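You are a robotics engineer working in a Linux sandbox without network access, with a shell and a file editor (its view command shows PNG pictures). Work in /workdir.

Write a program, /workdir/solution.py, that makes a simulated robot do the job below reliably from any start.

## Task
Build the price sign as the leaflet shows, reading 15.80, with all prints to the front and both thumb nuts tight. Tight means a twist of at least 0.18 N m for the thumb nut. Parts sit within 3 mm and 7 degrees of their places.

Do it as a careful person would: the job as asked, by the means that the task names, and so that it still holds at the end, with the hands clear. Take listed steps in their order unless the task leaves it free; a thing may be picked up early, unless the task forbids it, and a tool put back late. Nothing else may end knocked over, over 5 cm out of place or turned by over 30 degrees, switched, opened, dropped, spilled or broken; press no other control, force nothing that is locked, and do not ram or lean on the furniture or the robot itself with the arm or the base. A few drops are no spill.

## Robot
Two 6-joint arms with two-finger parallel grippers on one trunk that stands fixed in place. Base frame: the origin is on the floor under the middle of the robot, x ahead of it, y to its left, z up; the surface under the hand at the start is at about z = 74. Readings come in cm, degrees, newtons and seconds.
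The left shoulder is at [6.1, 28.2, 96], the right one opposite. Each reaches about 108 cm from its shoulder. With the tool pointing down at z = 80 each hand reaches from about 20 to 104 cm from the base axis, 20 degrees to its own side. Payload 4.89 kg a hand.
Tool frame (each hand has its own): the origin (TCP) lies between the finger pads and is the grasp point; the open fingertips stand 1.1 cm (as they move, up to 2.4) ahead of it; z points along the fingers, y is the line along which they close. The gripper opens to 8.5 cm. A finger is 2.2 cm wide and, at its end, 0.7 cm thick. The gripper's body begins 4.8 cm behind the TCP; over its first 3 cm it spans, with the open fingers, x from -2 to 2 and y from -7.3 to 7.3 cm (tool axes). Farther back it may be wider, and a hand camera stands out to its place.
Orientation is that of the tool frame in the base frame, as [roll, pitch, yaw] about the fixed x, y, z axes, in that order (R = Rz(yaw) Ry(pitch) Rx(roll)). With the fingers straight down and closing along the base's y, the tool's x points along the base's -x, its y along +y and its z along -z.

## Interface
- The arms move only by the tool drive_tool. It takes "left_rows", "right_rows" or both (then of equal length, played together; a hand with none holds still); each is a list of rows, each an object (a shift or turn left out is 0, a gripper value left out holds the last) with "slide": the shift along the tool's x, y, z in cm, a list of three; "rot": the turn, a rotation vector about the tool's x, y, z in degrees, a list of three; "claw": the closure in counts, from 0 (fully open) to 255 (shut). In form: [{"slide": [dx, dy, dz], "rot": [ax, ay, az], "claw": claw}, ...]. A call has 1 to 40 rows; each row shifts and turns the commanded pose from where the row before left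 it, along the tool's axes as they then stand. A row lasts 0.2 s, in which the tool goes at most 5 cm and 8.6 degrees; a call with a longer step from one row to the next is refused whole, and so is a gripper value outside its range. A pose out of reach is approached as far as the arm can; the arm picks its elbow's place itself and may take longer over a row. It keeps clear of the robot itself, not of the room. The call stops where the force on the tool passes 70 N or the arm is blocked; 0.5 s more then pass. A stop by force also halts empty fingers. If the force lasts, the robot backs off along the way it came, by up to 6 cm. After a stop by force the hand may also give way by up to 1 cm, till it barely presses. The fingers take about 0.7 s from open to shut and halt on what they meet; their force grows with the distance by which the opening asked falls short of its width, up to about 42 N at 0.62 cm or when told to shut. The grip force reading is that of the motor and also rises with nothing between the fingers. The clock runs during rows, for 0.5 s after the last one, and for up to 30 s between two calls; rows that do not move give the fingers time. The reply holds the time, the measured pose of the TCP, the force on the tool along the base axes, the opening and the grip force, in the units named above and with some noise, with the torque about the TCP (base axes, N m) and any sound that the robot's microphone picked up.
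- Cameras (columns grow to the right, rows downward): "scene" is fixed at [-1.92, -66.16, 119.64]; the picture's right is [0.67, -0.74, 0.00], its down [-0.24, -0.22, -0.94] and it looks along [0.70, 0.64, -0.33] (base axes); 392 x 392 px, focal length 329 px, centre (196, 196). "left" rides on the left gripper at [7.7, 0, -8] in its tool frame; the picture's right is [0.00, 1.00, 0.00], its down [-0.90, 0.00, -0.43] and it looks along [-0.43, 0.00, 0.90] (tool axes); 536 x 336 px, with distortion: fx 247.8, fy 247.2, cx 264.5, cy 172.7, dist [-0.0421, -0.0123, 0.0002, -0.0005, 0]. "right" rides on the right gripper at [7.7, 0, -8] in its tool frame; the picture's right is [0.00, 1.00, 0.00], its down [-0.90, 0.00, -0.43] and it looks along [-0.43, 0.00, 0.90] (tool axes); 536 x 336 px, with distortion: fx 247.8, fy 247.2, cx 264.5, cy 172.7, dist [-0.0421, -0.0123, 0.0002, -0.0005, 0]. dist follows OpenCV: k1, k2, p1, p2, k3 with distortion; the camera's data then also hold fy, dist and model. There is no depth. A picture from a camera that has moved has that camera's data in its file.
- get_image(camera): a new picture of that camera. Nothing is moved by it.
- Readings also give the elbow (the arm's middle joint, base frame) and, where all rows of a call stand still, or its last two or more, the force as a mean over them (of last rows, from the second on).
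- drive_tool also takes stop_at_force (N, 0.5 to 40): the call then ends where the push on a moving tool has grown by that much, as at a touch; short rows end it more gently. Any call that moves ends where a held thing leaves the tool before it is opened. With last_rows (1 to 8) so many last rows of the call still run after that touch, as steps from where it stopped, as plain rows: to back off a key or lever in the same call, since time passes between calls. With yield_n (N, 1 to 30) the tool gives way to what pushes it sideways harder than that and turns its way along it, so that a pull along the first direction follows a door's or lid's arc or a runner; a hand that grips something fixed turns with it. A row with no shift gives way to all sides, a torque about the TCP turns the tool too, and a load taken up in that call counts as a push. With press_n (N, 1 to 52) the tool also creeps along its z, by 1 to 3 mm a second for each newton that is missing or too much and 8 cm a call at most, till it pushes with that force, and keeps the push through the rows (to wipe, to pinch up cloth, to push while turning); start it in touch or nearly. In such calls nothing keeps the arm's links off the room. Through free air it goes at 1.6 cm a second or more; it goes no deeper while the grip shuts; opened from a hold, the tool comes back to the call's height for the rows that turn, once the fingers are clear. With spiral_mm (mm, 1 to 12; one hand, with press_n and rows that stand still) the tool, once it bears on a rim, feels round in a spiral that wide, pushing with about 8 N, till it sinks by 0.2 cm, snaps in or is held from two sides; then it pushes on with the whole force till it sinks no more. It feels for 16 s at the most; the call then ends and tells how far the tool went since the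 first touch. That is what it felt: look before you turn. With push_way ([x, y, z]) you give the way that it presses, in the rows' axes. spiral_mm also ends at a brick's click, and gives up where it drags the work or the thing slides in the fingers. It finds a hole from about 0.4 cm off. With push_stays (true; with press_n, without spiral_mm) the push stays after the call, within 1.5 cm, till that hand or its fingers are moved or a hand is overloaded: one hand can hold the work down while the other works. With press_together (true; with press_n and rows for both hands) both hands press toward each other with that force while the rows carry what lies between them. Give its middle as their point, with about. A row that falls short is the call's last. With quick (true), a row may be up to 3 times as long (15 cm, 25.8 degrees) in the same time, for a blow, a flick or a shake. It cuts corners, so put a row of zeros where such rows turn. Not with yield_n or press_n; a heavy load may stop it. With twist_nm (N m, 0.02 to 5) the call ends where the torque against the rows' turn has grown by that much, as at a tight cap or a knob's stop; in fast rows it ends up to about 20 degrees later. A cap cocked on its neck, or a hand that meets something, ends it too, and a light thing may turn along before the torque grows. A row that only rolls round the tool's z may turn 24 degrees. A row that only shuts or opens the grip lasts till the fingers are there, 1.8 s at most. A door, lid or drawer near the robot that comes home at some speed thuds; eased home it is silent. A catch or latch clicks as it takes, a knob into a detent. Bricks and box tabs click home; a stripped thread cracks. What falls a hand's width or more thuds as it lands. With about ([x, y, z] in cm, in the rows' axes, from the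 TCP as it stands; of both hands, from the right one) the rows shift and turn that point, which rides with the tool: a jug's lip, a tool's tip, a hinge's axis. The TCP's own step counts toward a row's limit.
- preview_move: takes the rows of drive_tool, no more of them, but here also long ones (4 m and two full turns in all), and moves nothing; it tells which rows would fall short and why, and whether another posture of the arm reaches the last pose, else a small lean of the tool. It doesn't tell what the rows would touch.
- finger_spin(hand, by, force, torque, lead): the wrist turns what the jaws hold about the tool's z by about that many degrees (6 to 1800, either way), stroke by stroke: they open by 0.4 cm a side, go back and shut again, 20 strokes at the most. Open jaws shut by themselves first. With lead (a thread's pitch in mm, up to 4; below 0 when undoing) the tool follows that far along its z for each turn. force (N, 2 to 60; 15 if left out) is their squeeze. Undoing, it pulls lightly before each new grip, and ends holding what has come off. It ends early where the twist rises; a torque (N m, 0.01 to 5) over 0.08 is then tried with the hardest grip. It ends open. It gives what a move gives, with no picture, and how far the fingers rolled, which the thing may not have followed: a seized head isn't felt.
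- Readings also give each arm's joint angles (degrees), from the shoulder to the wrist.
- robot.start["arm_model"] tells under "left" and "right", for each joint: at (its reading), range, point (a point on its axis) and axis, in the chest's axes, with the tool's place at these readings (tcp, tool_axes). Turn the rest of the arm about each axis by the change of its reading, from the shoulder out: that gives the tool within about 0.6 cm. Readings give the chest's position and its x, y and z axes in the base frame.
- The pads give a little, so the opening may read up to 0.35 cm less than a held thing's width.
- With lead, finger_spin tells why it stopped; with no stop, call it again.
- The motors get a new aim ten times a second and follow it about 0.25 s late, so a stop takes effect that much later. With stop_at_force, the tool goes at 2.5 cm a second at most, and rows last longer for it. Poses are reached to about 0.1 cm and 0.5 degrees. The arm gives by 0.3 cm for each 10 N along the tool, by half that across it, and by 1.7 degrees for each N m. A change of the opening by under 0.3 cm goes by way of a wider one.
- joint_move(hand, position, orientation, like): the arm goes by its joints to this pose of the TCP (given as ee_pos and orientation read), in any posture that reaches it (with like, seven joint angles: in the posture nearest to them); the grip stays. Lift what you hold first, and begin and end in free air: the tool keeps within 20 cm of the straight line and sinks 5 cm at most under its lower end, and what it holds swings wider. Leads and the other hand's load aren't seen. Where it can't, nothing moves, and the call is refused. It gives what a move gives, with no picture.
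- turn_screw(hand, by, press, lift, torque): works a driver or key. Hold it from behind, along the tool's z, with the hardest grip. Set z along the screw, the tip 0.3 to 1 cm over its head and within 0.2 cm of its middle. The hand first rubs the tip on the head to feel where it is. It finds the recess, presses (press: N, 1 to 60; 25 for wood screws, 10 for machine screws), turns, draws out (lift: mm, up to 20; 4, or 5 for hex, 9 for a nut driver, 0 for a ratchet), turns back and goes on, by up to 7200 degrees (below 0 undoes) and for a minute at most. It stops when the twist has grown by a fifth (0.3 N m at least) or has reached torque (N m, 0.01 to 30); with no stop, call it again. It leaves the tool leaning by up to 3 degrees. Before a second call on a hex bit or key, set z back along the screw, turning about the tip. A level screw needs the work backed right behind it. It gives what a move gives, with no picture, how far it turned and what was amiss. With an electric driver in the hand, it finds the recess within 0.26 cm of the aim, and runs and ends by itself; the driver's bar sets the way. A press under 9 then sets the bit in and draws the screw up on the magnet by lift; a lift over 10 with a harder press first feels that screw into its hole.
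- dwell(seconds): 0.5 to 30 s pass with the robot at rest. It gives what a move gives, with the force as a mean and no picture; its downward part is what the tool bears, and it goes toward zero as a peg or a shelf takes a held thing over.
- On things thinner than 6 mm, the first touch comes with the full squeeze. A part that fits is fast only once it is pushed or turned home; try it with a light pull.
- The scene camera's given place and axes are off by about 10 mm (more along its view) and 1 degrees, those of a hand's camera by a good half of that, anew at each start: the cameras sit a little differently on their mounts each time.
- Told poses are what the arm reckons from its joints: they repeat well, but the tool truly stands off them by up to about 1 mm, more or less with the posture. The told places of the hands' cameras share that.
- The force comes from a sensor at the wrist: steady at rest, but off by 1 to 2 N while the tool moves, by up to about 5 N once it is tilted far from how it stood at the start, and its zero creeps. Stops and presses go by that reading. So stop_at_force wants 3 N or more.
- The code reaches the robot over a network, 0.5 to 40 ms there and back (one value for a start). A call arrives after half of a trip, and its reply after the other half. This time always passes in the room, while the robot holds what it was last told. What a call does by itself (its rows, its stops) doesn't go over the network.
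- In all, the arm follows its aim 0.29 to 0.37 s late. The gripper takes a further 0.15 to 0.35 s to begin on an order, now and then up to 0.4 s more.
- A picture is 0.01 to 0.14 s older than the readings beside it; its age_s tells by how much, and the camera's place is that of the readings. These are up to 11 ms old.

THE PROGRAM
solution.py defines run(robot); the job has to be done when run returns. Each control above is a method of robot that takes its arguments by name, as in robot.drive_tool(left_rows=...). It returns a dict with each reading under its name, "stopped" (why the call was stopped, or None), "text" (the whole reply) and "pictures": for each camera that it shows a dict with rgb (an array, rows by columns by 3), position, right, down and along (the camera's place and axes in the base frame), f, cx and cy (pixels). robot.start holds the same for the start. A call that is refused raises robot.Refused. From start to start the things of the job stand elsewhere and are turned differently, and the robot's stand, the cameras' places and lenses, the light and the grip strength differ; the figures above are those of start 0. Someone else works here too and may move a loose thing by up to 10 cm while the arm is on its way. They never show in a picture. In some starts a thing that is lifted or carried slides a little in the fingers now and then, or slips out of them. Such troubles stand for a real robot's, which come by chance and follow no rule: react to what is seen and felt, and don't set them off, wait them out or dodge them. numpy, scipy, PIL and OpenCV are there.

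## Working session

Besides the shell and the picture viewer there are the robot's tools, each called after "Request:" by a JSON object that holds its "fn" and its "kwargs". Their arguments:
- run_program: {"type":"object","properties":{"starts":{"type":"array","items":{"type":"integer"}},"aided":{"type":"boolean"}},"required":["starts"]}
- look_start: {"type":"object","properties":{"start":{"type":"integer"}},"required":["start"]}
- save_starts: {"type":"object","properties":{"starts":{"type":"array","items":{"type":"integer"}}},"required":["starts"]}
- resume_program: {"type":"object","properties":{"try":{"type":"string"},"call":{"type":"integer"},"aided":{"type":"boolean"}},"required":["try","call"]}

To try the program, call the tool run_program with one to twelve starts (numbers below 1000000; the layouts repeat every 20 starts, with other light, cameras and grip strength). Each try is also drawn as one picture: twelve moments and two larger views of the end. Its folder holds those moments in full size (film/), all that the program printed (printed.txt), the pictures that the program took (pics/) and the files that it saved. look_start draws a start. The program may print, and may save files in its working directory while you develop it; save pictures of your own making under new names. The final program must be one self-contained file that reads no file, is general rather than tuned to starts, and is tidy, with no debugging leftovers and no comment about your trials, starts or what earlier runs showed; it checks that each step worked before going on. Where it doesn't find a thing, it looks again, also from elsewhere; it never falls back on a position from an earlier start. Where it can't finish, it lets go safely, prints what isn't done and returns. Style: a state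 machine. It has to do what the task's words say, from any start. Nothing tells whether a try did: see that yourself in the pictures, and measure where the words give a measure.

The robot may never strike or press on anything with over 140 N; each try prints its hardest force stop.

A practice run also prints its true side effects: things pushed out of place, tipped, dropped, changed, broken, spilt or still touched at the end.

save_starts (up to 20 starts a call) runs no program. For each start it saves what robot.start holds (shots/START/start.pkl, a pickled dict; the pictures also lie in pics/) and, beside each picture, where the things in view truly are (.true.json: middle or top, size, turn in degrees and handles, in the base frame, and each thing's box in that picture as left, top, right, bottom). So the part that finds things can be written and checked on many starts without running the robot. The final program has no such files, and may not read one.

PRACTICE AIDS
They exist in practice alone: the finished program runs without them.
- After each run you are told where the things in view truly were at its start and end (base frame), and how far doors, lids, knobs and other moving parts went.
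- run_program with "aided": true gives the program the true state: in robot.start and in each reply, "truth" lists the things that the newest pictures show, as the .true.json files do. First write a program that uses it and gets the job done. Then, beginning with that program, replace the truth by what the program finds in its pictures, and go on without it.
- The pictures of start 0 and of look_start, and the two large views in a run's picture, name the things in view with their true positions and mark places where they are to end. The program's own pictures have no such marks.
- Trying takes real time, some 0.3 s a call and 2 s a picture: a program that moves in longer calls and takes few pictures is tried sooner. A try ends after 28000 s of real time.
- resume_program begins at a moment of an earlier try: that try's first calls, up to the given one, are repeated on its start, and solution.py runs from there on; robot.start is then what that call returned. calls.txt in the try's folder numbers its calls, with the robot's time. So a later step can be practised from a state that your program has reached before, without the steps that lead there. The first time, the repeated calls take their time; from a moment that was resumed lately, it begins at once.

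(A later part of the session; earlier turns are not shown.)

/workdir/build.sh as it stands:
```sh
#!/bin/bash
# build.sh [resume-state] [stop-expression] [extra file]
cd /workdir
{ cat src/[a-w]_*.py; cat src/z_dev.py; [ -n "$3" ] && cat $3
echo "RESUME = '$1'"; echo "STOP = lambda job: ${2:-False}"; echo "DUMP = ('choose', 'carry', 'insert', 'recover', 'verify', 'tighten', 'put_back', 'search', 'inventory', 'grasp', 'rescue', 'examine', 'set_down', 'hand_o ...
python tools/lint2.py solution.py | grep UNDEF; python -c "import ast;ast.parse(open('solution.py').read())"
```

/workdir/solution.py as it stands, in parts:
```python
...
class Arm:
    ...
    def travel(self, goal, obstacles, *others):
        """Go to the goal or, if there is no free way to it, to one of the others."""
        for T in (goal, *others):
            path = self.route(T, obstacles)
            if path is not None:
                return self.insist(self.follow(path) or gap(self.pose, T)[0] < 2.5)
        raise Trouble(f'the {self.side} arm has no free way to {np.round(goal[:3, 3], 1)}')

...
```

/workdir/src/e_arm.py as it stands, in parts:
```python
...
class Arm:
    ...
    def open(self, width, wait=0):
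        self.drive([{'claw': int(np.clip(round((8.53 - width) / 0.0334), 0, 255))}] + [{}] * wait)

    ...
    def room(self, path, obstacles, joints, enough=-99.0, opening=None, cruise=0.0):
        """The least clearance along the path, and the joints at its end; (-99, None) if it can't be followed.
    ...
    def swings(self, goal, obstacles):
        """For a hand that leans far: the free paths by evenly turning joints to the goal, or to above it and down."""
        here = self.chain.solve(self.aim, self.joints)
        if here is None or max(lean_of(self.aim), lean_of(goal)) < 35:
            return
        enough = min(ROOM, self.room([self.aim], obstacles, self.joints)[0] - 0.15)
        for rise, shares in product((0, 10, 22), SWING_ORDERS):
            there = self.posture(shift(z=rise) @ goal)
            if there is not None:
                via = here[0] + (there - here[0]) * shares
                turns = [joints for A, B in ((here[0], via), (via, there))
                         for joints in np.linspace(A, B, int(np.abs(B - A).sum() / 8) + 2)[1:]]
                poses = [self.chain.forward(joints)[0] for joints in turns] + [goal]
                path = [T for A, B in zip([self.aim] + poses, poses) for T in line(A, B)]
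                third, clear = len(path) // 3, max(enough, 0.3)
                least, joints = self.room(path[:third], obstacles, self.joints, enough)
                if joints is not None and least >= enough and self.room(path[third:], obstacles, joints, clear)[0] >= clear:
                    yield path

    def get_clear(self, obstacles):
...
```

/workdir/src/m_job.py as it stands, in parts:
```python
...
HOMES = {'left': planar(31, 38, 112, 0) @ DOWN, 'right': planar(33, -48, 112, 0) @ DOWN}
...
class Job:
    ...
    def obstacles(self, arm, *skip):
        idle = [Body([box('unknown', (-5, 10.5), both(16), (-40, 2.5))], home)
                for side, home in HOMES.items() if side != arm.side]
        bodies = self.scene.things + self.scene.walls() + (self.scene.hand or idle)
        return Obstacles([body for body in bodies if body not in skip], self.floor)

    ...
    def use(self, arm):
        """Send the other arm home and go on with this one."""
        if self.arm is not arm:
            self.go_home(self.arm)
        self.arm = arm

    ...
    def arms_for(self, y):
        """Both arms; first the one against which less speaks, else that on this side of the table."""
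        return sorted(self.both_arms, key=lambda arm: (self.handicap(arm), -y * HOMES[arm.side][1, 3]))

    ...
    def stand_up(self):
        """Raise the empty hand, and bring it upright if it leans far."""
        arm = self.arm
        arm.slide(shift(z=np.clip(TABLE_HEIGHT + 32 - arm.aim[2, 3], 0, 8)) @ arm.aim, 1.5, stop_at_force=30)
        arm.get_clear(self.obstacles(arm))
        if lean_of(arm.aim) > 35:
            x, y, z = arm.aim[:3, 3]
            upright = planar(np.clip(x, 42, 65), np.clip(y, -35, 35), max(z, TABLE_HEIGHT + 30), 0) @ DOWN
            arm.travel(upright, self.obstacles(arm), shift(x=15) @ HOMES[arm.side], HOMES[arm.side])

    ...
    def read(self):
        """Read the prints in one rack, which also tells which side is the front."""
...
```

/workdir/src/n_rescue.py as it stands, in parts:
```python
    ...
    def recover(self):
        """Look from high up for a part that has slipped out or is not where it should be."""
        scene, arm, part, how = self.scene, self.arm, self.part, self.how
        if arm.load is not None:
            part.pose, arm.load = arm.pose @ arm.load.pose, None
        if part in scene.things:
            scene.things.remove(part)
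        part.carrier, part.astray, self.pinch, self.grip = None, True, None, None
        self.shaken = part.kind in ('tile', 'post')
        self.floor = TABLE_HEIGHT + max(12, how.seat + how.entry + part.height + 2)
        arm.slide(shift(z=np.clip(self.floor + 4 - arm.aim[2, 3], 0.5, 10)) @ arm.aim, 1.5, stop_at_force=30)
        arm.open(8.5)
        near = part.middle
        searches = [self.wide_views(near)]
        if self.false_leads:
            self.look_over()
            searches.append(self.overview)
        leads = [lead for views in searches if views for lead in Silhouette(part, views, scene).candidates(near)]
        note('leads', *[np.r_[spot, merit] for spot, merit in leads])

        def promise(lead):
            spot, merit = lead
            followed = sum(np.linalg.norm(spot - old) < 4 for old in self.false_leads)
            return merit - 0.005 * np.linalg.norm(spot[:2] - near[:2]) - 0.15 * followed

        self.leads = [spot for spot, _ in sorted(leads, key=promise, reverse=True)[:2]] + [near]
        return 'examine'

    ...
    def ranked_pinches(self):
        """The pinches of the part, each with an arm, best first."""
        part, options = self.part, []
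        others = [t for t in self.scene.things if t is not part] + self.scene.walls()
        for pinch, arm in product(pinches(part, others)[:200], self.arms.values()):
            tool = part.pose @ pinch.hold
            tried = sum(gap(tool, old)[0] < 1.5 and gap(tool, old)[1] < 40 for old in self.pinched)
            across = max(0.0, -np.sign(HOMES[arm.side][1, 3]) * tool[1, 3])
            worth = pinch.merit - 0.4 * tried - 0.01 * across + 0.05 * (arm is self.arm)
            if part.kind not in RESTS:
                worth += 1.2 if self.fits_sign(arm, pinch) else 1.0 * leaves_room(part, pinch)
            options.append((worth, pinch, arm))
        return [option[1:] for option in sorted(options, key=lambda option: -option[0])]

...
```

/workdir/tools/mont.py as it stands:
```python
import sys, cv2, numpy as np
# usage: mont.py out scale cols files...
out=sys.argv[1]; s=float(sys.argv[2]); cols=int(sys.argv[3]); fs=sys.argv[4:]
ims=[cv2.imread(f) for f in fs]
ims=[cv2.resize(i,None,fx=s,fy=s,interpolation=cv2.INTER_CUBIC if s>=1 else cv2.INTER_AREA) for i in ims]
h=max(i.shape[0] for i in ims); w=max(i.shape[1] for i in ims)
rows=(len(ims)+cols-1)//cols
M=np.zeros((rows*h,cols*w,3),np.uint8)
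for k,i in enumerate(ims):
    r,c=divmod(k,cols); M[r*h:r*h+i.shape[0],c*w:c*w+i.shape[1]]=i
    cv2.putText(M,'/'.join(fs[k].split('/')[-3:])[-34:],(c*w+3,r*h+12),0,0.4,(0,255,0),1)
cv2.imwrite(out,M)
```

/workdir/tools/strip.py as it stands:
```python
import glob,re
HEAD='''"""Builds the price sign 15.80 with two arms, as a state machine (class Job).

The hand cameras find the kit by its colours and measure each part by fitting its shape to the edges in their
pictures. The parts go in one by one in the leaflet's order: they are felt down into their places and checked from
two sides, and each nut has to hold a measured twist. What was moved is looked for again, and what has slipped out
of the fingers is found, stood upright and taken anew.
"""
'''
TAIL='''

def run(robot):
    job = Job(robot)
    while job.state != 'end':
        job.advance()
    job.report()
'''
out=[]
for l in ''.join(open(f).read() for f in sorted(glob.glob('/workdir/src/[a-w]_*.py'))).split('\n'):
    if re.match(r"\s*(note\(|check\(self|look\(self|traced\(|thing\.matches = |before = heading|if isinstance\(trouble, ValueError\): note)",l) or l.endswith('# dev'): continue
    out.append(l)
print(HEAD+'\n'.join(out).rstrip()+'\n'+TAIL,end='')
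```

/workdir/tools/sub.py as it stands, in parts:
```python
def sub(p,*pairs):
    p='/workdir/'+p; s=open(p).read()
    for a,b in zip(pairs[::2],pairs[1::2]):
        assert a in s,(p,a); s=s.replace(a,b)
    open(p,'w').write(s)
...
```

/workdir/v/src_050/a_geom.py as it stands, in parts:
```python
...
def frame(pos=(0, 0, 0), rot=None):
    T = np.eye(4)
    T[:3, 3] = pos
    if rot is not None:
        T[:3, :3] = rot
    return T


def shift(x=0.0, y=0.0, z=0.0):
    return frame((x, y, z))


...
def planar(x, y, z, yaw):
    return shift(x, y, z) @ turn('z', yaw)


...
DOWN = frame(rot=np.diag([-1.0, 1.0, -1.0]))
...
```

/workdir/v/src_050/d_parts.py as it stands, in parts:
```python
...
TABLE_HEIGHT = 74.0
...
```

```bash
cd /workdir && cat > /tmp/e2.py <<'E'
exec(open('/workdir/tools/sub.py').read())
sub('src/m_job.py', "max(z, TABLE_HEIGHT + 30), 0) @ DOWN", "max(z, TABLE_HEIGHT + 30, self.floor + 5), 0) @ DOWN")
sub('src/n_rescue.py', """        arm.open(8.5)
        near = part.middle
        searches""", """        near = part.middle
        self.stand_up()
        self.use(self.arms_for(near[1] if abs(near[1]) > 14 else 0)[0])
        self.arm.open(8.5)
        searches""")
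sub('src/n_rescue.py', "worth = pinch.merit - 0.4 * tried - 0.01 * across + 0.05 * (arm is self.arm)", "worth = pinch.merit - 0.4 * tried - 0.01 * across - 0.03 * max(0.0, across - 15) + 0.05 * (arm is self.arm)")
E
python /tmp/e2.py; grep -n "def stand_up" -A 12 src/m_job.py; ./build.sh 051_start238/state_set_down_555.pkl "job.step == 8"; tail -30 runs/051_start238/notes.txt | cut -c1-200; grep -n "DROP\|SETBACK\|pinch \|TRACED" runs/051_start238/notes.txt | head -40
```

```text
146:    def stand_up(self):
147-        """Raise the empty hand, and bring it upright if it leans far."""
148-        arm = self.arm
149-        arm.slide(shift(z=np.clip(TABLE_HEIGHT + 32 - arm.aim[2, 3], 0, 8)) @ arm.aim, 1.5, stop_at_force=30)
150-        arm.get_clear(self.obstacles(arm))
151-        if lean_of(arm.aim) > 35:
152-            x, y, z = arm.aim[:3, 3]
153-            upright = planar(np.clip(x, 42, 65), np.clip(y, -35, 35), max(z, TABLE_HEIGHT + 30, self.floor + 5), 0) @ DOWN
154-            arm.travel(upright, self.obstacles(arm), shift(x=15) @ HOMES[arm.side], HOMES[arm.side])
155-
156-    def peek(self, target, yaw, distances, leans, turns=(0,)):
157-        """A picture of the target from the first viewpoint that the arm can get to; None if there is none."""
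158-        arm, obstacles = self.arm, self.obstacles(self.arm)
    HEARD 577 ['hardest press of base, trunk or arm so far: 79 N', 'stops so far: 1']
    SETBACK withdraw the left arm has no free way to [ 56.3 -30.4 106. ]
[577] 946s withdraw post
    HEARD 578 ['hardest press of base, trunk or arm so far: 79 N', 'stops so far: 1']
    HEARD 579 ['hardest press of base, trunk or arm so far: 79 N', 'stops so far: 1']
    SETBACK withdraw the left arm has no free way to [ 56.3 -30.4 106. ]
[579] 948s withdraw post
    HEARD 580 ['hardest press of base, trunk or arm so far: 79 N', 'stops so far: 1']
    HEARD 581 ['hardest press of base, trunk or arm so far: 79 N', 'stops so far: 1']
    SETBACK withdraw the left arm has no free way to [ 56.3 -30.4 106. ]
[581] 951s withdraw post
    HEARD 582 ['hardest press of base, trunk or arm so far: 79 N', 'stops so far: 1']
    HEARD 583 ['hardest press of base, trunk or arm so far: 79 N', 'stops so far: 1']
    SETBACK withdraw the left arm has no free way to [ 56.3 -30.4 106. ]
[583] 953s withdraw post
    HEARD 584 ['hardest press of base, trunk or arm so far: 79 N', 'stops so far: 1']
    HEARD 585 ['hardest press of base, trunk or arm so far: 79 N', 'stops so far: 1']
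    SETBACK withdraw the left arm has no free way to [ 56.3 -30.4 106. ]
[585] 955s withdraw post
    HEARD 586 ['hardest press of base, trunk or arm so far: 79 N', 'stops so far: 1']
    HEARD 587 ['hardest press of base, trunk or arm so far: 79 N', 'stops so far: 1']
    SETBACK withdraw the left arm has no free way to [ 56.3 -30.4 106. ]
[587] 958s withdraw post
    HEARD 588 ['hardest press of base, trunk or arm so far: 79 N', 'stops so far: 1']
    HEARD 589 ['hardest press of base, trunk or arm so far: 79 N', 'stops so far: 1']
    SETBACK withdraw the left arm has no free way to [ 56.3 -30.4 106. ]
[589] 960s give_up post
    HEARD 590 ['hardest press of base, trunk or arm so far: 79 N', 'stops so far: 1']
    HEARD 591 ['hardest press of base, trunk or arm so far: 79 N', 'stops so far: 1']
    SETBACK give_up the left arm has no free way to [ 56.3 -30.4 106. ]
64:    DROP .
89:    TRACED 174 . at [54.3  6.5 78.3] tilt 45 True err [-0.34 -0.01  0.18] tilt 40
92:    pinch left 1.56 1.0 lean 0.76 45.38 rest 0.0 0.0
103:    TRACED 205 . at [47.1 34.3 74.4] tilt 90 False err [-0.01  0.07 -0.  ] tilt 91
106:    pinch left 1.56 0.39 lean 30.0 60.0 rest 0.0 0.0
126:    TRACED 236 . at [47.1 38.6 74.4] tilt 90 False err [ 0.    0.04 -0.  ] tilt 91
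131:    pinch left 1.56 0.39 lean 30.0 60.0 rest 0.0 0.0
157:    TRACED 265 . at [50.  27.  77.5] tilt 180 True err [-0.08  0.02  0.02] tilt 180
162:    pinch left 1.56 -1.17 lean 45.0 45.0 rest 90.0 0.28
190:    TRACED 296 . at [50.  27.  74.4] tilt 90 False err [-0.06  0.04 -0.  ] tilt 91
195:    pinch left 1.56 0.39 lean 30.0 60.0 rest 0.0 0.0
221:    TRACED 325 . at [50.2 27.1 77.5] tilt 0 True err [-0.05  0.05  0.02] tilt 0
305:    DROP 0
328:    TRACED 415 0 at [51.7  3.  79. ] tilt 0 True err [-0.02 -0.01  0.13] tilt 0
458:    DROP post
492:    TRACED 543 post at [ 38.4 -18.2  76.6] tilt 80 True err [-0.02 -0.09  0.02] tilt 80
498:    pinch left 2.0 0.5 lean 30.24 50.15 rest 0.0 0.0
516:    SETBACK set_down the left arm has no free way to [ 56.3 -30.4 104. ]
520:    SETBACK withdraw the left arm has no free way to [ 56.3 -30.4 104. ]
524:    SETBACK withdraw the left arm has no free way to [ 56.3 -30.4 106. ]
528:    SETBACK withdraw the left arm has no free way to [ 56.3 -30.4 106. ]
532:    SETBACK withdraw the left arm has no free way to [ 56.3 -30.4 106. ]
536:    SETBACK withdraw the left arm has no free way to [ 56.3 -30.4 106. ]
540:    SETBACK withdraw the left arm has no free way to [ 56.3 -30.4 106. ]
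544:    SETBACK withdraw the left arm has no free way to [ 56.3 -30.4 106. ]
548:    SETBACK withdraw the left arm has no free way to [ 56.3 -30.4 106. ]
552:    SETBACK withdraw the left arm has no free way to [ 56.3 -30.4 106. ]
556:    SETBACK withdraw the left arm has no free way to [ 56.3 -30.4 106. ]
560:    SETBACK withdraw the left arm has no free way to [ 56.3 -30.4 106. ]
564:    SETBACK withdraw the left arm has no free way to [ 56.3 -30.4 106. ]
568:    SETBACK give_up the left arm has no free way to [ 56.3 -30.4 106. ]
```

Request:
{"fn": "resume_program", "kwargs": {"try": "051_start238", "call": 555, "aided": true}}

```text
start 238: the program ran to its end; ended at 1060 s after 85 calls; force stops 0; side effects: none; picture: runs/055_start238/film.png
truly, at the start (base frame, cm): sign base middle [55.8, 0.8, 76.2], turned -97.0 degrees; number one tile middle [36.7, 24.8, 78.3], turned -90.0 degrees; number five tile middle [61.9, 30.0, 78.3], turned -96.0 degrees; decimal point tile middle [36.6, 18.2, 78.3], turned -90.0 degrees; number eight tile middle [63.9, 49.7, 78.3], turned -96.0 degrees; number zero tile middle [36.7, 31.4, 78.3], turned -90.0 degrees; unit tile middle [63.3, 43.1, 78.3], turned -96.0 degrees; grooved post middle [41.1, -30.2, 84.0], turned -114.0 degrees; grooved post middle [38.3, -36.6, 84.0], turned 66.0 degrees; middle bar middle [38.2, -8.5, 74.7], turned -89.0 degrees; name board middle [70.6, -19.3, 78.4], turned -114.0 degrees; top rail middle [71.3, 8.2, 75.3], turned -115.0 degrees; offer star middle [72.7, 31.4, 79.2], turned -109.0 degrees; thumb nut middle [45.4, -13.2, 74.8], turned 164.0 degrees; thumb nut middle [46.4, -18.8, 74.8], turned 150.0 degrees; number three tile middle [62.6, 36.6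, 78.3], turned -96.0 degrees
truly, at the end (base frame, cm): sign base middle [55.8, 0.8, 76.2], turned -97.0 degrees; number one tile middle [57.0, 10.5, 79.1], turned -96.0 degrees; number five tile middle [56.8, 6.5, 79.1], turned -97.0 degrees; decimal point tile middle [56.1, 3.3, 79.1], turned -97.0 degrees; number eight tile middle [55.7, 0.1, 79.1], turned -97.0 degrees; number zero tile middle [55.2, -4.0, 79.1], turned -97.0 degrees; unit tile middle [54.7, -8.4, 79.1], turned -97.0 degrees; grooved post middle [57.4, 13.9, 84.8], turned -97.0 degrees; grooved post middle [54.2, -12.4, 84.8], turned 83.0 degrees; middle bar middle [38.2, -8.5, 74.7], turned -89.0 degrees; name board middle [70.8, -19.3, 78.4], turned -114.0 degrees; top rail middle [71.3, 8.2, 75.3], turned -115.0 degrees; offer star middle [72.7, 31.4, 79.2], turned -109.0 degrees; thumb nut middle [45.4, -13.2, 74.8], turned 164.0 degrees; thumb nut middle [46.4, -18.8, 74.8], turned 150.0 degrees; post holder middle [39.7, -33.4, 75.5], turned -114.0 degrees
set_down: the part slipped out of the fingers
TRACED 581 post at [ 59.  -23.1  75.6] tilt 85 True err [-0.07 -0.04  0.07] tilt 85
TRACED 614 post at [ 52.9 -35.9  83.2] tilt 0 True err [-0.01 -0.07  0.  ] tilt 0
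Not done; still to be fitted: bar, board, rail, nut, nut, star
step 8 calls 640 pictures 16 real 99 own 9 clock 1059.9
```

```bash
cd /workdir; ls runs/055_start238/*.pkl | tail -20; ./build.sh 055_start238/state_last_640.pkl "job.step == 9"
```

```text
runs/055_start238/log.pkl
runs/055_start238/state_carry_625.pkl
runs/055_start238/state_choose_640.pkl
runs/055_start238/state_examine_571.pkl
runs/055_start238/state_examine_604.pkl
runs/055_start238/state_grasp_618.pkl
runs/055_start238/state_insert_628.pkl
runs/055_start238/state_last_640.pkl
runs/055_start238/state_recover_557.pkl
runs/055_start238/state_rescue_581.pkl
runs/055_start238/state_set_down_555.pkl
runs/055_start238/state_set_down_591.pkl
runs/055_start238/state_verify_636.pkl
```

Request:
{"fn": "resume_program", "kwargs": {"try": "055_start238", "call": 640, "aided": true}}

```text
start 238: the program ran to its end; ended at 1286 s after 169 calls; force stops 0; side effects: none; picture: runs/056_start238/film.png
truly, at the start (base frame, cm): sign base middle [55.8, 0.8, 76.2], turned -97.0 degrees; number one tile middle [36.7, 24.8, 78.3], turned -90.0 degrees; number five tile middle [61.9, 30.0, 78.3], turned -96.0 degrees; decimal point tile middle [36.6, 18.2, 78.3], turned -90.0 degrees; number eight tile middle [63.9, 49.7, 78.3], turned -96.0 degrees; number zero tile middle [36.7, 31.4, 78.3], turned -90.0 degrees; unit tile middle [63.3, 43.1, 78.3], turned -96.0 degrees; grooved post middle [41.1, -30.2, 84.0], turned -114.0 degrees; grooved post middle [38.3, -36.6, 84.0], turned 66.0 degrees; middle bar middle [38.2, -8.5, 74.7], turned -89.0 degrees; name board middle [70.6, -19.3, 78.4], turned -114.0 degrees; top rail middle [71.3, 8.2, 75.3], turned -115.0 degrees; offer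 star middle [72.7, 31.4, 79.2], turned -109.0 degrees; thumb nut middle [45.4, -13.2, 74.8], turned 164.0 degrees; thumb nut middle [46.4, -18.8, 74.8], turned 150.0 degrees; number three tile middle [62.6, 36.6, 78.3], turned -96.0 degrees
truly, at the end (base frame, cm): sign base middle [55.8, 0.8, 76.2], turned -97.0 degrees; number one tile middle [57.0, 10.5, 79.1], turned -96.0 degrees; number five tile middle [56.5, 6.6, 79.1], turned -97.0 degrees; decimal point tile middle [56.1, 3.3, 79.1], turned -97.0 degrees; number eight tile middle [55.7, 0.1, 79.1], turned -97.0 degrees; number zero tile middle [55.2, -4.0, 79.1], turned -97.0 degrees; unit tile middle [54.7, -8.4, 79.1], turned -97.0 degrees; grooved post middle [57.4, 13.9, 84.8], turned -97.0 degrees; grooved post middle [54.2, -12.4, 84.8], turned 83.0 degrees; middle bar middle [55.8, 0.8, 83.5], turned -97.0 degrees; name board middle [70.8, -19.3, 78.4], turned -114.0 degrees; top rail middle [71.3, 8.2, 75.3], turned -115.0 degrees; offer star middle [72.7, 31.4, 79.2], turned -109.0 degrees; thumb nut middle [45.4, -13.2, 74.8], turned 164.0 degrees; thumb nut middle [46.4, -18.8, 74.8], turned 150.0 degrees; number six tile middle [36.8, 37.9, 78.3], turned -90.0 degrees
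inspect: the 5 is askew
carry: the part slipped out of the fingers
TRACED 706 bar at [39.3 -5.3 74.6] tilt 0 True err [ 0.03 -0.1   0.06] tilt 180
EVENT 717 grasp bar lifted: bar held err -0.14 0.00 -0.02 yaw 0.3 tilt 180 [77.0, 78.4] open 1.79
carry: the part slipped out of the fingers
TRACED 738 bar at [39.3 -5.3 74.6] tilt 0 True err [-0.01 -0.03  0.06] tilt 180
EVENT 809 verify bar verify: bar  err -0.07 0.03 0.00 yaw -0.1 tilt 180 [82.8, 84.2] open 3.2
Not done; still to be fitted: board, rail, nut, nut, star
step 9 calls 809 pictures 30 real 145 own 8 clock 1286.1
```

```bash
cd /workdir && grep -n "^\[" runs/056_start238/notes.txt | tr '\n' ';' | cut -c1-2500; echo; ls runs/056_start238/pics | grep png | head -50; cat src/d_parts.py | sed -n 1,101p
```

```text
1:[640] 1060s choose ;2:[640] 1060s inspect ;11:[646] 1064s choose ;12:[646] 1064s find 5;14:[649] 1067s approach 5;16:[653] 1073s grasp 5;18:[659] 1081s carry 5;21:[662] 1084s insert 5;23:[668] 1101s verify 5;25:[672] 1105s choose ;26:[672] 1105s find bar;28:[675] 1107s approach bar;30:[679] 1112s grasp bar;32:[685] 1121s carry bar;34:[687] 1123s recover bar;60:[696] 1136s examine bar;67:[706] 1150s take_up bar;68:[706] 1150s approach bar;70:[710] 1156s grasp bar;73:[717] 1166s carry bar;75:[719] 1168s recover bar;101:[728] 1183s examine bar;108:[738] 1197s take_up bar;109:[738] 1197s approach bar;111:[742] 1202s grasp bar;113:[749] 1212s carry bar;116:[753] 1216s insert bar;118:[805] 1282s verify bar;121:[809] 1286s choose ;

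699_right.png
702_right.png
705_right.png
708_right.png
712_right.png
718_right.png
721_right.png
724_right.png
728_right.png
731_right.png
734_right.png
739_right.png
745_right.png
753_right.png
756_right.png
760_right.png
763_right.png
766_right.png
770_right.png
777_right.png
786_right.png
789_right.png
793_right.png
796_right.png
799_right.png
803_right.png
810_right.png
813_right.png
864_right.png
868_right.png
871_right.png


# ---------------------------------------------------------------- the kit
# Every part has its origin in the middle of its foot, x along the sign in the way of reading,
# y to the back and z up. A post's groove lies on its +x side.

TABLE_HEIGHT = 74.0
PLATE, POST_X = 1.6, 13.3
TILE_HEIGHT, POST_HEIGHT, STUD_HEIGHT = 7.0, 16.0, 18.4
RACK_FLOOR, RACK_RIM = 0.8, 2.0
RACK_SLOTS = (-9.9, -3.3, 3.3, 9.9)
POCKETS = {'1': -9.87, '5': -5.77, '.': -2.57, '8': 0.63, '0': 4.73, 'unit': 9.23}
TILE_WIDTHS = {'.': 1.6, 'unit': 4.2}


def base_solids():
    solids = [box('orange', both(30.28), both(8.9), (0.35, 1.46)),
              box('white', both(10.05), both(1.25, -3.4), (1.63, 1.65)),
              box('black', both(23.4), both(1.48), (PLATE, 2.73)),
              box('unknown', both(23.8), both(0.8), (2.6, 2.74))]
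    for x in (-POST_X, POST_X):
        solids += [box('black', both(2.87, x), both(2.87), (PLATE, 4.35)),
                   box('unknown', both(2.2, x), both(2.2), (4.2, 4.36))]
    return solids


def tile_solids(name):
    if name == 'unread':
        return [box('unknown', both(4.2), both(0.8), (0, TILE_HEIGHT))]
    width = TILE_WIDTHS.get(name, 3.4)
    solids = [box('red' if name == 'unit' else 'yellow', both(width - 0.04), both(0.79), (0.02, 6.97))]
    return solids + [box('unknown', both(width - 0.9), (-0.41, -0.39), (1.3, 6.3))]


def post_solids():
    """The sides of a post mirror the table; its top looks bluish."""
    return [box('mirror', both(2), both(2), (0, 15.9)), box('steel', (-1, 0.4), both(2), (15.9, 15.97)),
            box('steel', (0.4, 1), (-1, -0.53), (15.9, 15.97)), box('steel', (0.4, 1), (0.53, 1), (15.9, 15.97)),
            box('unknown', (0.45, 1.01), both(1.0), (7, 15.91)), rod('steel', 0, 0, 0.3, (15.97, STUD_HEIGHT))]


def bar_solids():
    return [box('black', both(24.36), both(1.78), (0.06, 1.34)), box('black', both(25.55), both(0.37), (0.1, 1.35))]


def board_solids():
    return [box('white', both(25.55), both(0.41), (0, 7.18)), box('teal', both(24.3), (-0.215, -0.2), (0.25, 6.98)),
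            box('unknown', both(23), (-0.225, -0.2), (0.8, 6.3))]


def rail_solids():
    return [box('orange', both(29.17), both(2.39), (0.04, 1.18)), box('black', both(3.08), both(1.07), (1.18, 2.57)),
            box('unknown', both(2.4), both(0.5), (2.5, 2.58))] + \
           [rod('hole', x, 0, 0.36, (1.17, 1.19)) for x in (-POST_X, POST_X)]


def nut_solids():
    return [rod('black', 0, 0, 1.28, (0.6, 1.52)), rod('brass', 0, 0, 0.62, (0.01, 0.6)),
            rod('hole', 0, 0, 0.3, (0, 1.6))]


def star_solids():
    return [box('red', both(2.37), both(0.38), (0, 3)), box('unknown', both(4.4), (-0.2, -0.18), (4, 6.4))] + \
           [box('red', both(5.03), both(0.38), both(5.03), shift(z=5.2) @ turn('y', 45 + 30 * k)) for k in range(3)]


def rack_solids(length, slot):
    return [box('wood', both(length - 0.05), (s * slot / 2, s * 2.2), (0.6, 1.95)) for s in (-1, 1)] + \
           [box('unknown', both(length - 0.1), both(4.3), (0, 0.6))]


def post_holder_solids():
    return [box('wood', both(11.97), both(5.98), (0, 0.74))] + \
           [box('wood', both(3.7, x), both(3.7), (0.74, 2.97)) for x in (-3.5, 3.5)]


def leaflet_solids():
    return [box('paper', both(42), (0, 0.2), (0, 29.7), turn('x', -27)),
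            box('figures', both(39), (-0.02, 0), (1.5, 28.2), turn('x', -27))]


def finger_tip(opening):
    """How far the fingertips stand ahead of the grasp point."""
    return 2.4 - 1.3 * (max(opening, 0.0) / 8.5) ** 2.5


def finger_solids(opening):
    tip, y, solids = finger_tip(opening), opening / 2, [box('unknown', both(5.0), both(7.6), (-12, -4.6))]
    for s in (-1, 1):
        solids += [box('unknown', both(2.3), (s * (y - 0.03), s * (y + 0.78)), (tip - 4, tip + 0.05)),
                   box('unknown', both(1.9), (s * (y + 0.7), s * (y + 1.5)), (tip - 5, tip - 0.7)),
                   box('unknown', both(4.2), (s * (y + 0.1), s * (y + 2.4)), (-9, tip - 3.2)),
                   box('unknown', both(3.2), (s * y, s * max(y + 5.0, 6.6)), (-9, tip - 3.7))]
    return solids


def hand_solids(opening):
    """The whole hand, with its wrist and its camera."""
    return finger_solids(opening) + [box('unknown', both(8.4), both(8.4), (-34, -8.5)),
                                     box('unknown', both(4), both(14.6), (-9, -4.8)),
                                     box('unknown', (2, 10.5), both(5), (-12.6, -6.5))]
```

```bash
cd /workdir && sed -n 100,122p runs/056_start238/notes.txt | cut -c1-200; python tools/mont.py /tmp/m.png 1 2 runs/056_start238/pics/734_right.png runs/056_start238/pics/739_right.png runs/056_start238/pics/763_right.png runs/056_start238/pics/770_right.png
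```

```text
    leads [39.34 -5.3  74.77  0.96] [ 39.49 -13.64  74.64   0.5 ] [ 72.07 -21.99  89.55   0.04] [65.19 20.34 95.25 -0.13] [18.82 19.06 81.62 -0.2 ] [ 69.81 -28.37  91.17  -0.2 ]
[728] 1183s examine bar
    trace [0.99 0.99 0.99 0.99 0.99 0.99 0.99 0.99] [0.94 0.94 0.94 0.94 0.94 0.94 0.94 0.94]
    trace [0.99 0.99 0.57 0.99 0.56] [0.94 0.94 0.8  0.94 0.8 ]
    trace [0.99 0.99 0.99] [0.94 0.94 0.94]
    trace [0.99 0.99 0.99] [0.94 0.94 0.94]
    merit 3 0.97
    TRACED 738 bar at [39.3 -5.3 74.6] tilt 0 True err [-0.01 -0.03  0.06] tilt 180
[738] 1197s take_up bar
[738] 1197s approach bar
    above ('right', 0, 0, 180) 1.25 0.9 0.83 err -0.04 0.06 -0.01 yaw 0.1 tilt 180
[742] 1202s grasp bar
    gripped 1.79 43.2 [-0.6  0.5  0.6]
[749] 1212s carry bar
    confirm 0.67
    base 1.0 err 0.07 -0.03 0.00 yaw -0.1 tilt 0
[753] 1216s insert bar
    stopped None [-0.1  0.  -0.2] [-0.01  0.01 -0.01] [ 0.07  0.02  0.24 -0.1  -0.1  -0.14]
[805] 1282s verify bar
    EVENT 809 verify bar verify: bar  err -0.07 0.03 0.00 yaw -0.1 tilt 180 [82.8, 84.2] open 3.2
    verify 0.96 [ 0.12 -0.03 -0.01 -1.57 -0.05  0.13] [0.   0.07] err -0.07 0.03 0.00 yaw -0.1 tilt 180
[809] 1286s choose 
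```

View /tmp/m.png

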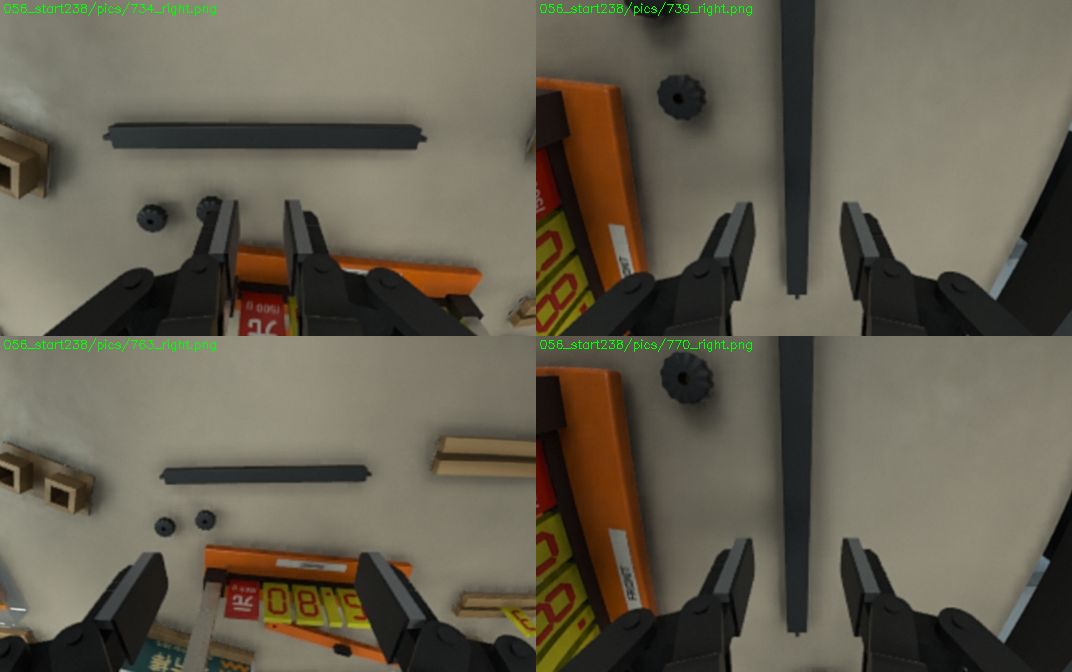

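```bash
cd /workdir && cat final.sh && ./final.sh; wc -l solution.py; awk 'length > 120 {print FILENAME": "FNR": "length}' solution.py | head -20
```

```text
#!/bin/bash
# final.sh: the program without the development lines -> solution.py
cd /workdir; python tools/strip.py > solution.py && python tools/lint2.py solution.py && python -c "import ast;ast.parse(open('solution.py').read())" && wc solution.py
long 934
long 1896
  2673  16422 135363 solution.py
2673 solution.py
solution.py: 934: 124
solution.py: 1896: 122
```

```bash
cd /workdir && sed -n '934p;1896p' solution.py; cat > /tmp/e3.py <<'E'
exec(open('/workdir/tools/sub.py').read())
sub('src/e_arm.py', """                third, clear = len(path) // 3, max(enough, 0.3)
                least, joints = self.room(path[:third], obstacles, self.joints, enough)
                if joints is not None and least >= enough and self.room(path[third:], obstacles, joints, clear)[0] >= clear:
                    yield path
""", """                third, later = len(path) // 3, max(enough, 0.3)
                least, joints = self.room(path[:third], obstacles, self.joints, enough)
                if least >= enough and self.room(path[third:], obstacles, joints, later)[0] >= later:
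                    yield path
""")
sub('src/n_rescue.py', "            worth = pinch.merit - 0.4 * tried - 0.01 * across - 0.03 * max(0.0, across - 15) + 0.05 * (arm is self.arm)", "            worth = pinch.merit - 0.4 * tried - max(0.01 * across, 0.04 * across - 0.45) + 0.05 * (arm is self.arm)")
E
python /tmp/e3.py; grep -n "enough = min(ROOM, self.room(\[self.aim\]" src/e_arm.py
```

```text
                if joints is not None and least >= enough and self.room(path[third:], obstacles, joints, clear)[0] >= clear:
            upright = planar(np.clip(x, 42, 65), np.clip(y, -35, 35), max(z, TABLE_HEIGHT + 30, self.floor + 5), 0) @ DOWN
360:        enough = min(ROOM, self.room([self.aim], obstacles, self.joints)[0] - 0.15)
```

```bash
cd /workdir && cat > /tmp/e4.py <<'E'
exec(open('/workdir/tools/sub.py').read())
sub('src/m_job.py', """            x, y, z = arm.aim[:3, 3]
            upright = planar(np.clip(x, 42, 65), np.clip(y, -35, 35), max(z, TABLE_HEIGHT + 30, self.floor + 5), 0) @ DOWN
            arm.travel(upright, self.obstacles(arm), shift(x=15) @ HOMES[arm.side], HOMES[arm.side])
""", """            spot = np.clip(arm.aim[:3, 3], (42, -35, max(TABLE_HEIGHT + 30, self.floor + 5)), (65, 35, np.inf))
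            arm.travel(frame(spot) @ DOWN, self.obstacles(arm), shift(x=15) @ HOMES[arm.side], HOMES[arm.side])
""")
E
python /tmp/e4.py; sed -n 1,40p src/a_geom.py; ./final.sh; cp solution.py v/final_057.py; rm -rf v/src_057; cp -r src v/src_057
```

```text
from copy import copy
from functools import cached_property
from itertools import chain, islice, product

import cv2
import numpy as np
from scipy.spatial.transform import Rotation


# ---------------------------------------------------------------- frames (cm, degrees)

def frame(pos=(0, 0, 0), rot=None):
    T = np.eye(4)
    T[:3, 3] = pos
    if rot is not None:
        T[:3, :3] = rot
    return T


def shift(x=0.0, y=0.0, z=0.0):
    return frame((x, y, z))


def turn(axis, deg):
    return frame(rot=Rotation.from_euler(axis, deg, degrees=True).as_matrix())


def planar(x, y, z, yaw):
    return shift(x, y, z) @ turn('z', yaw)


def inv(T):
    R = T[:3, :3].T
    return frame(-R @ T[:3, 3], R)


def apply(T, points):
    return np.asarray(points, float) @ T[:3, :3].T + T[:3, 3]


  2672  16408 135299 solution.py
```

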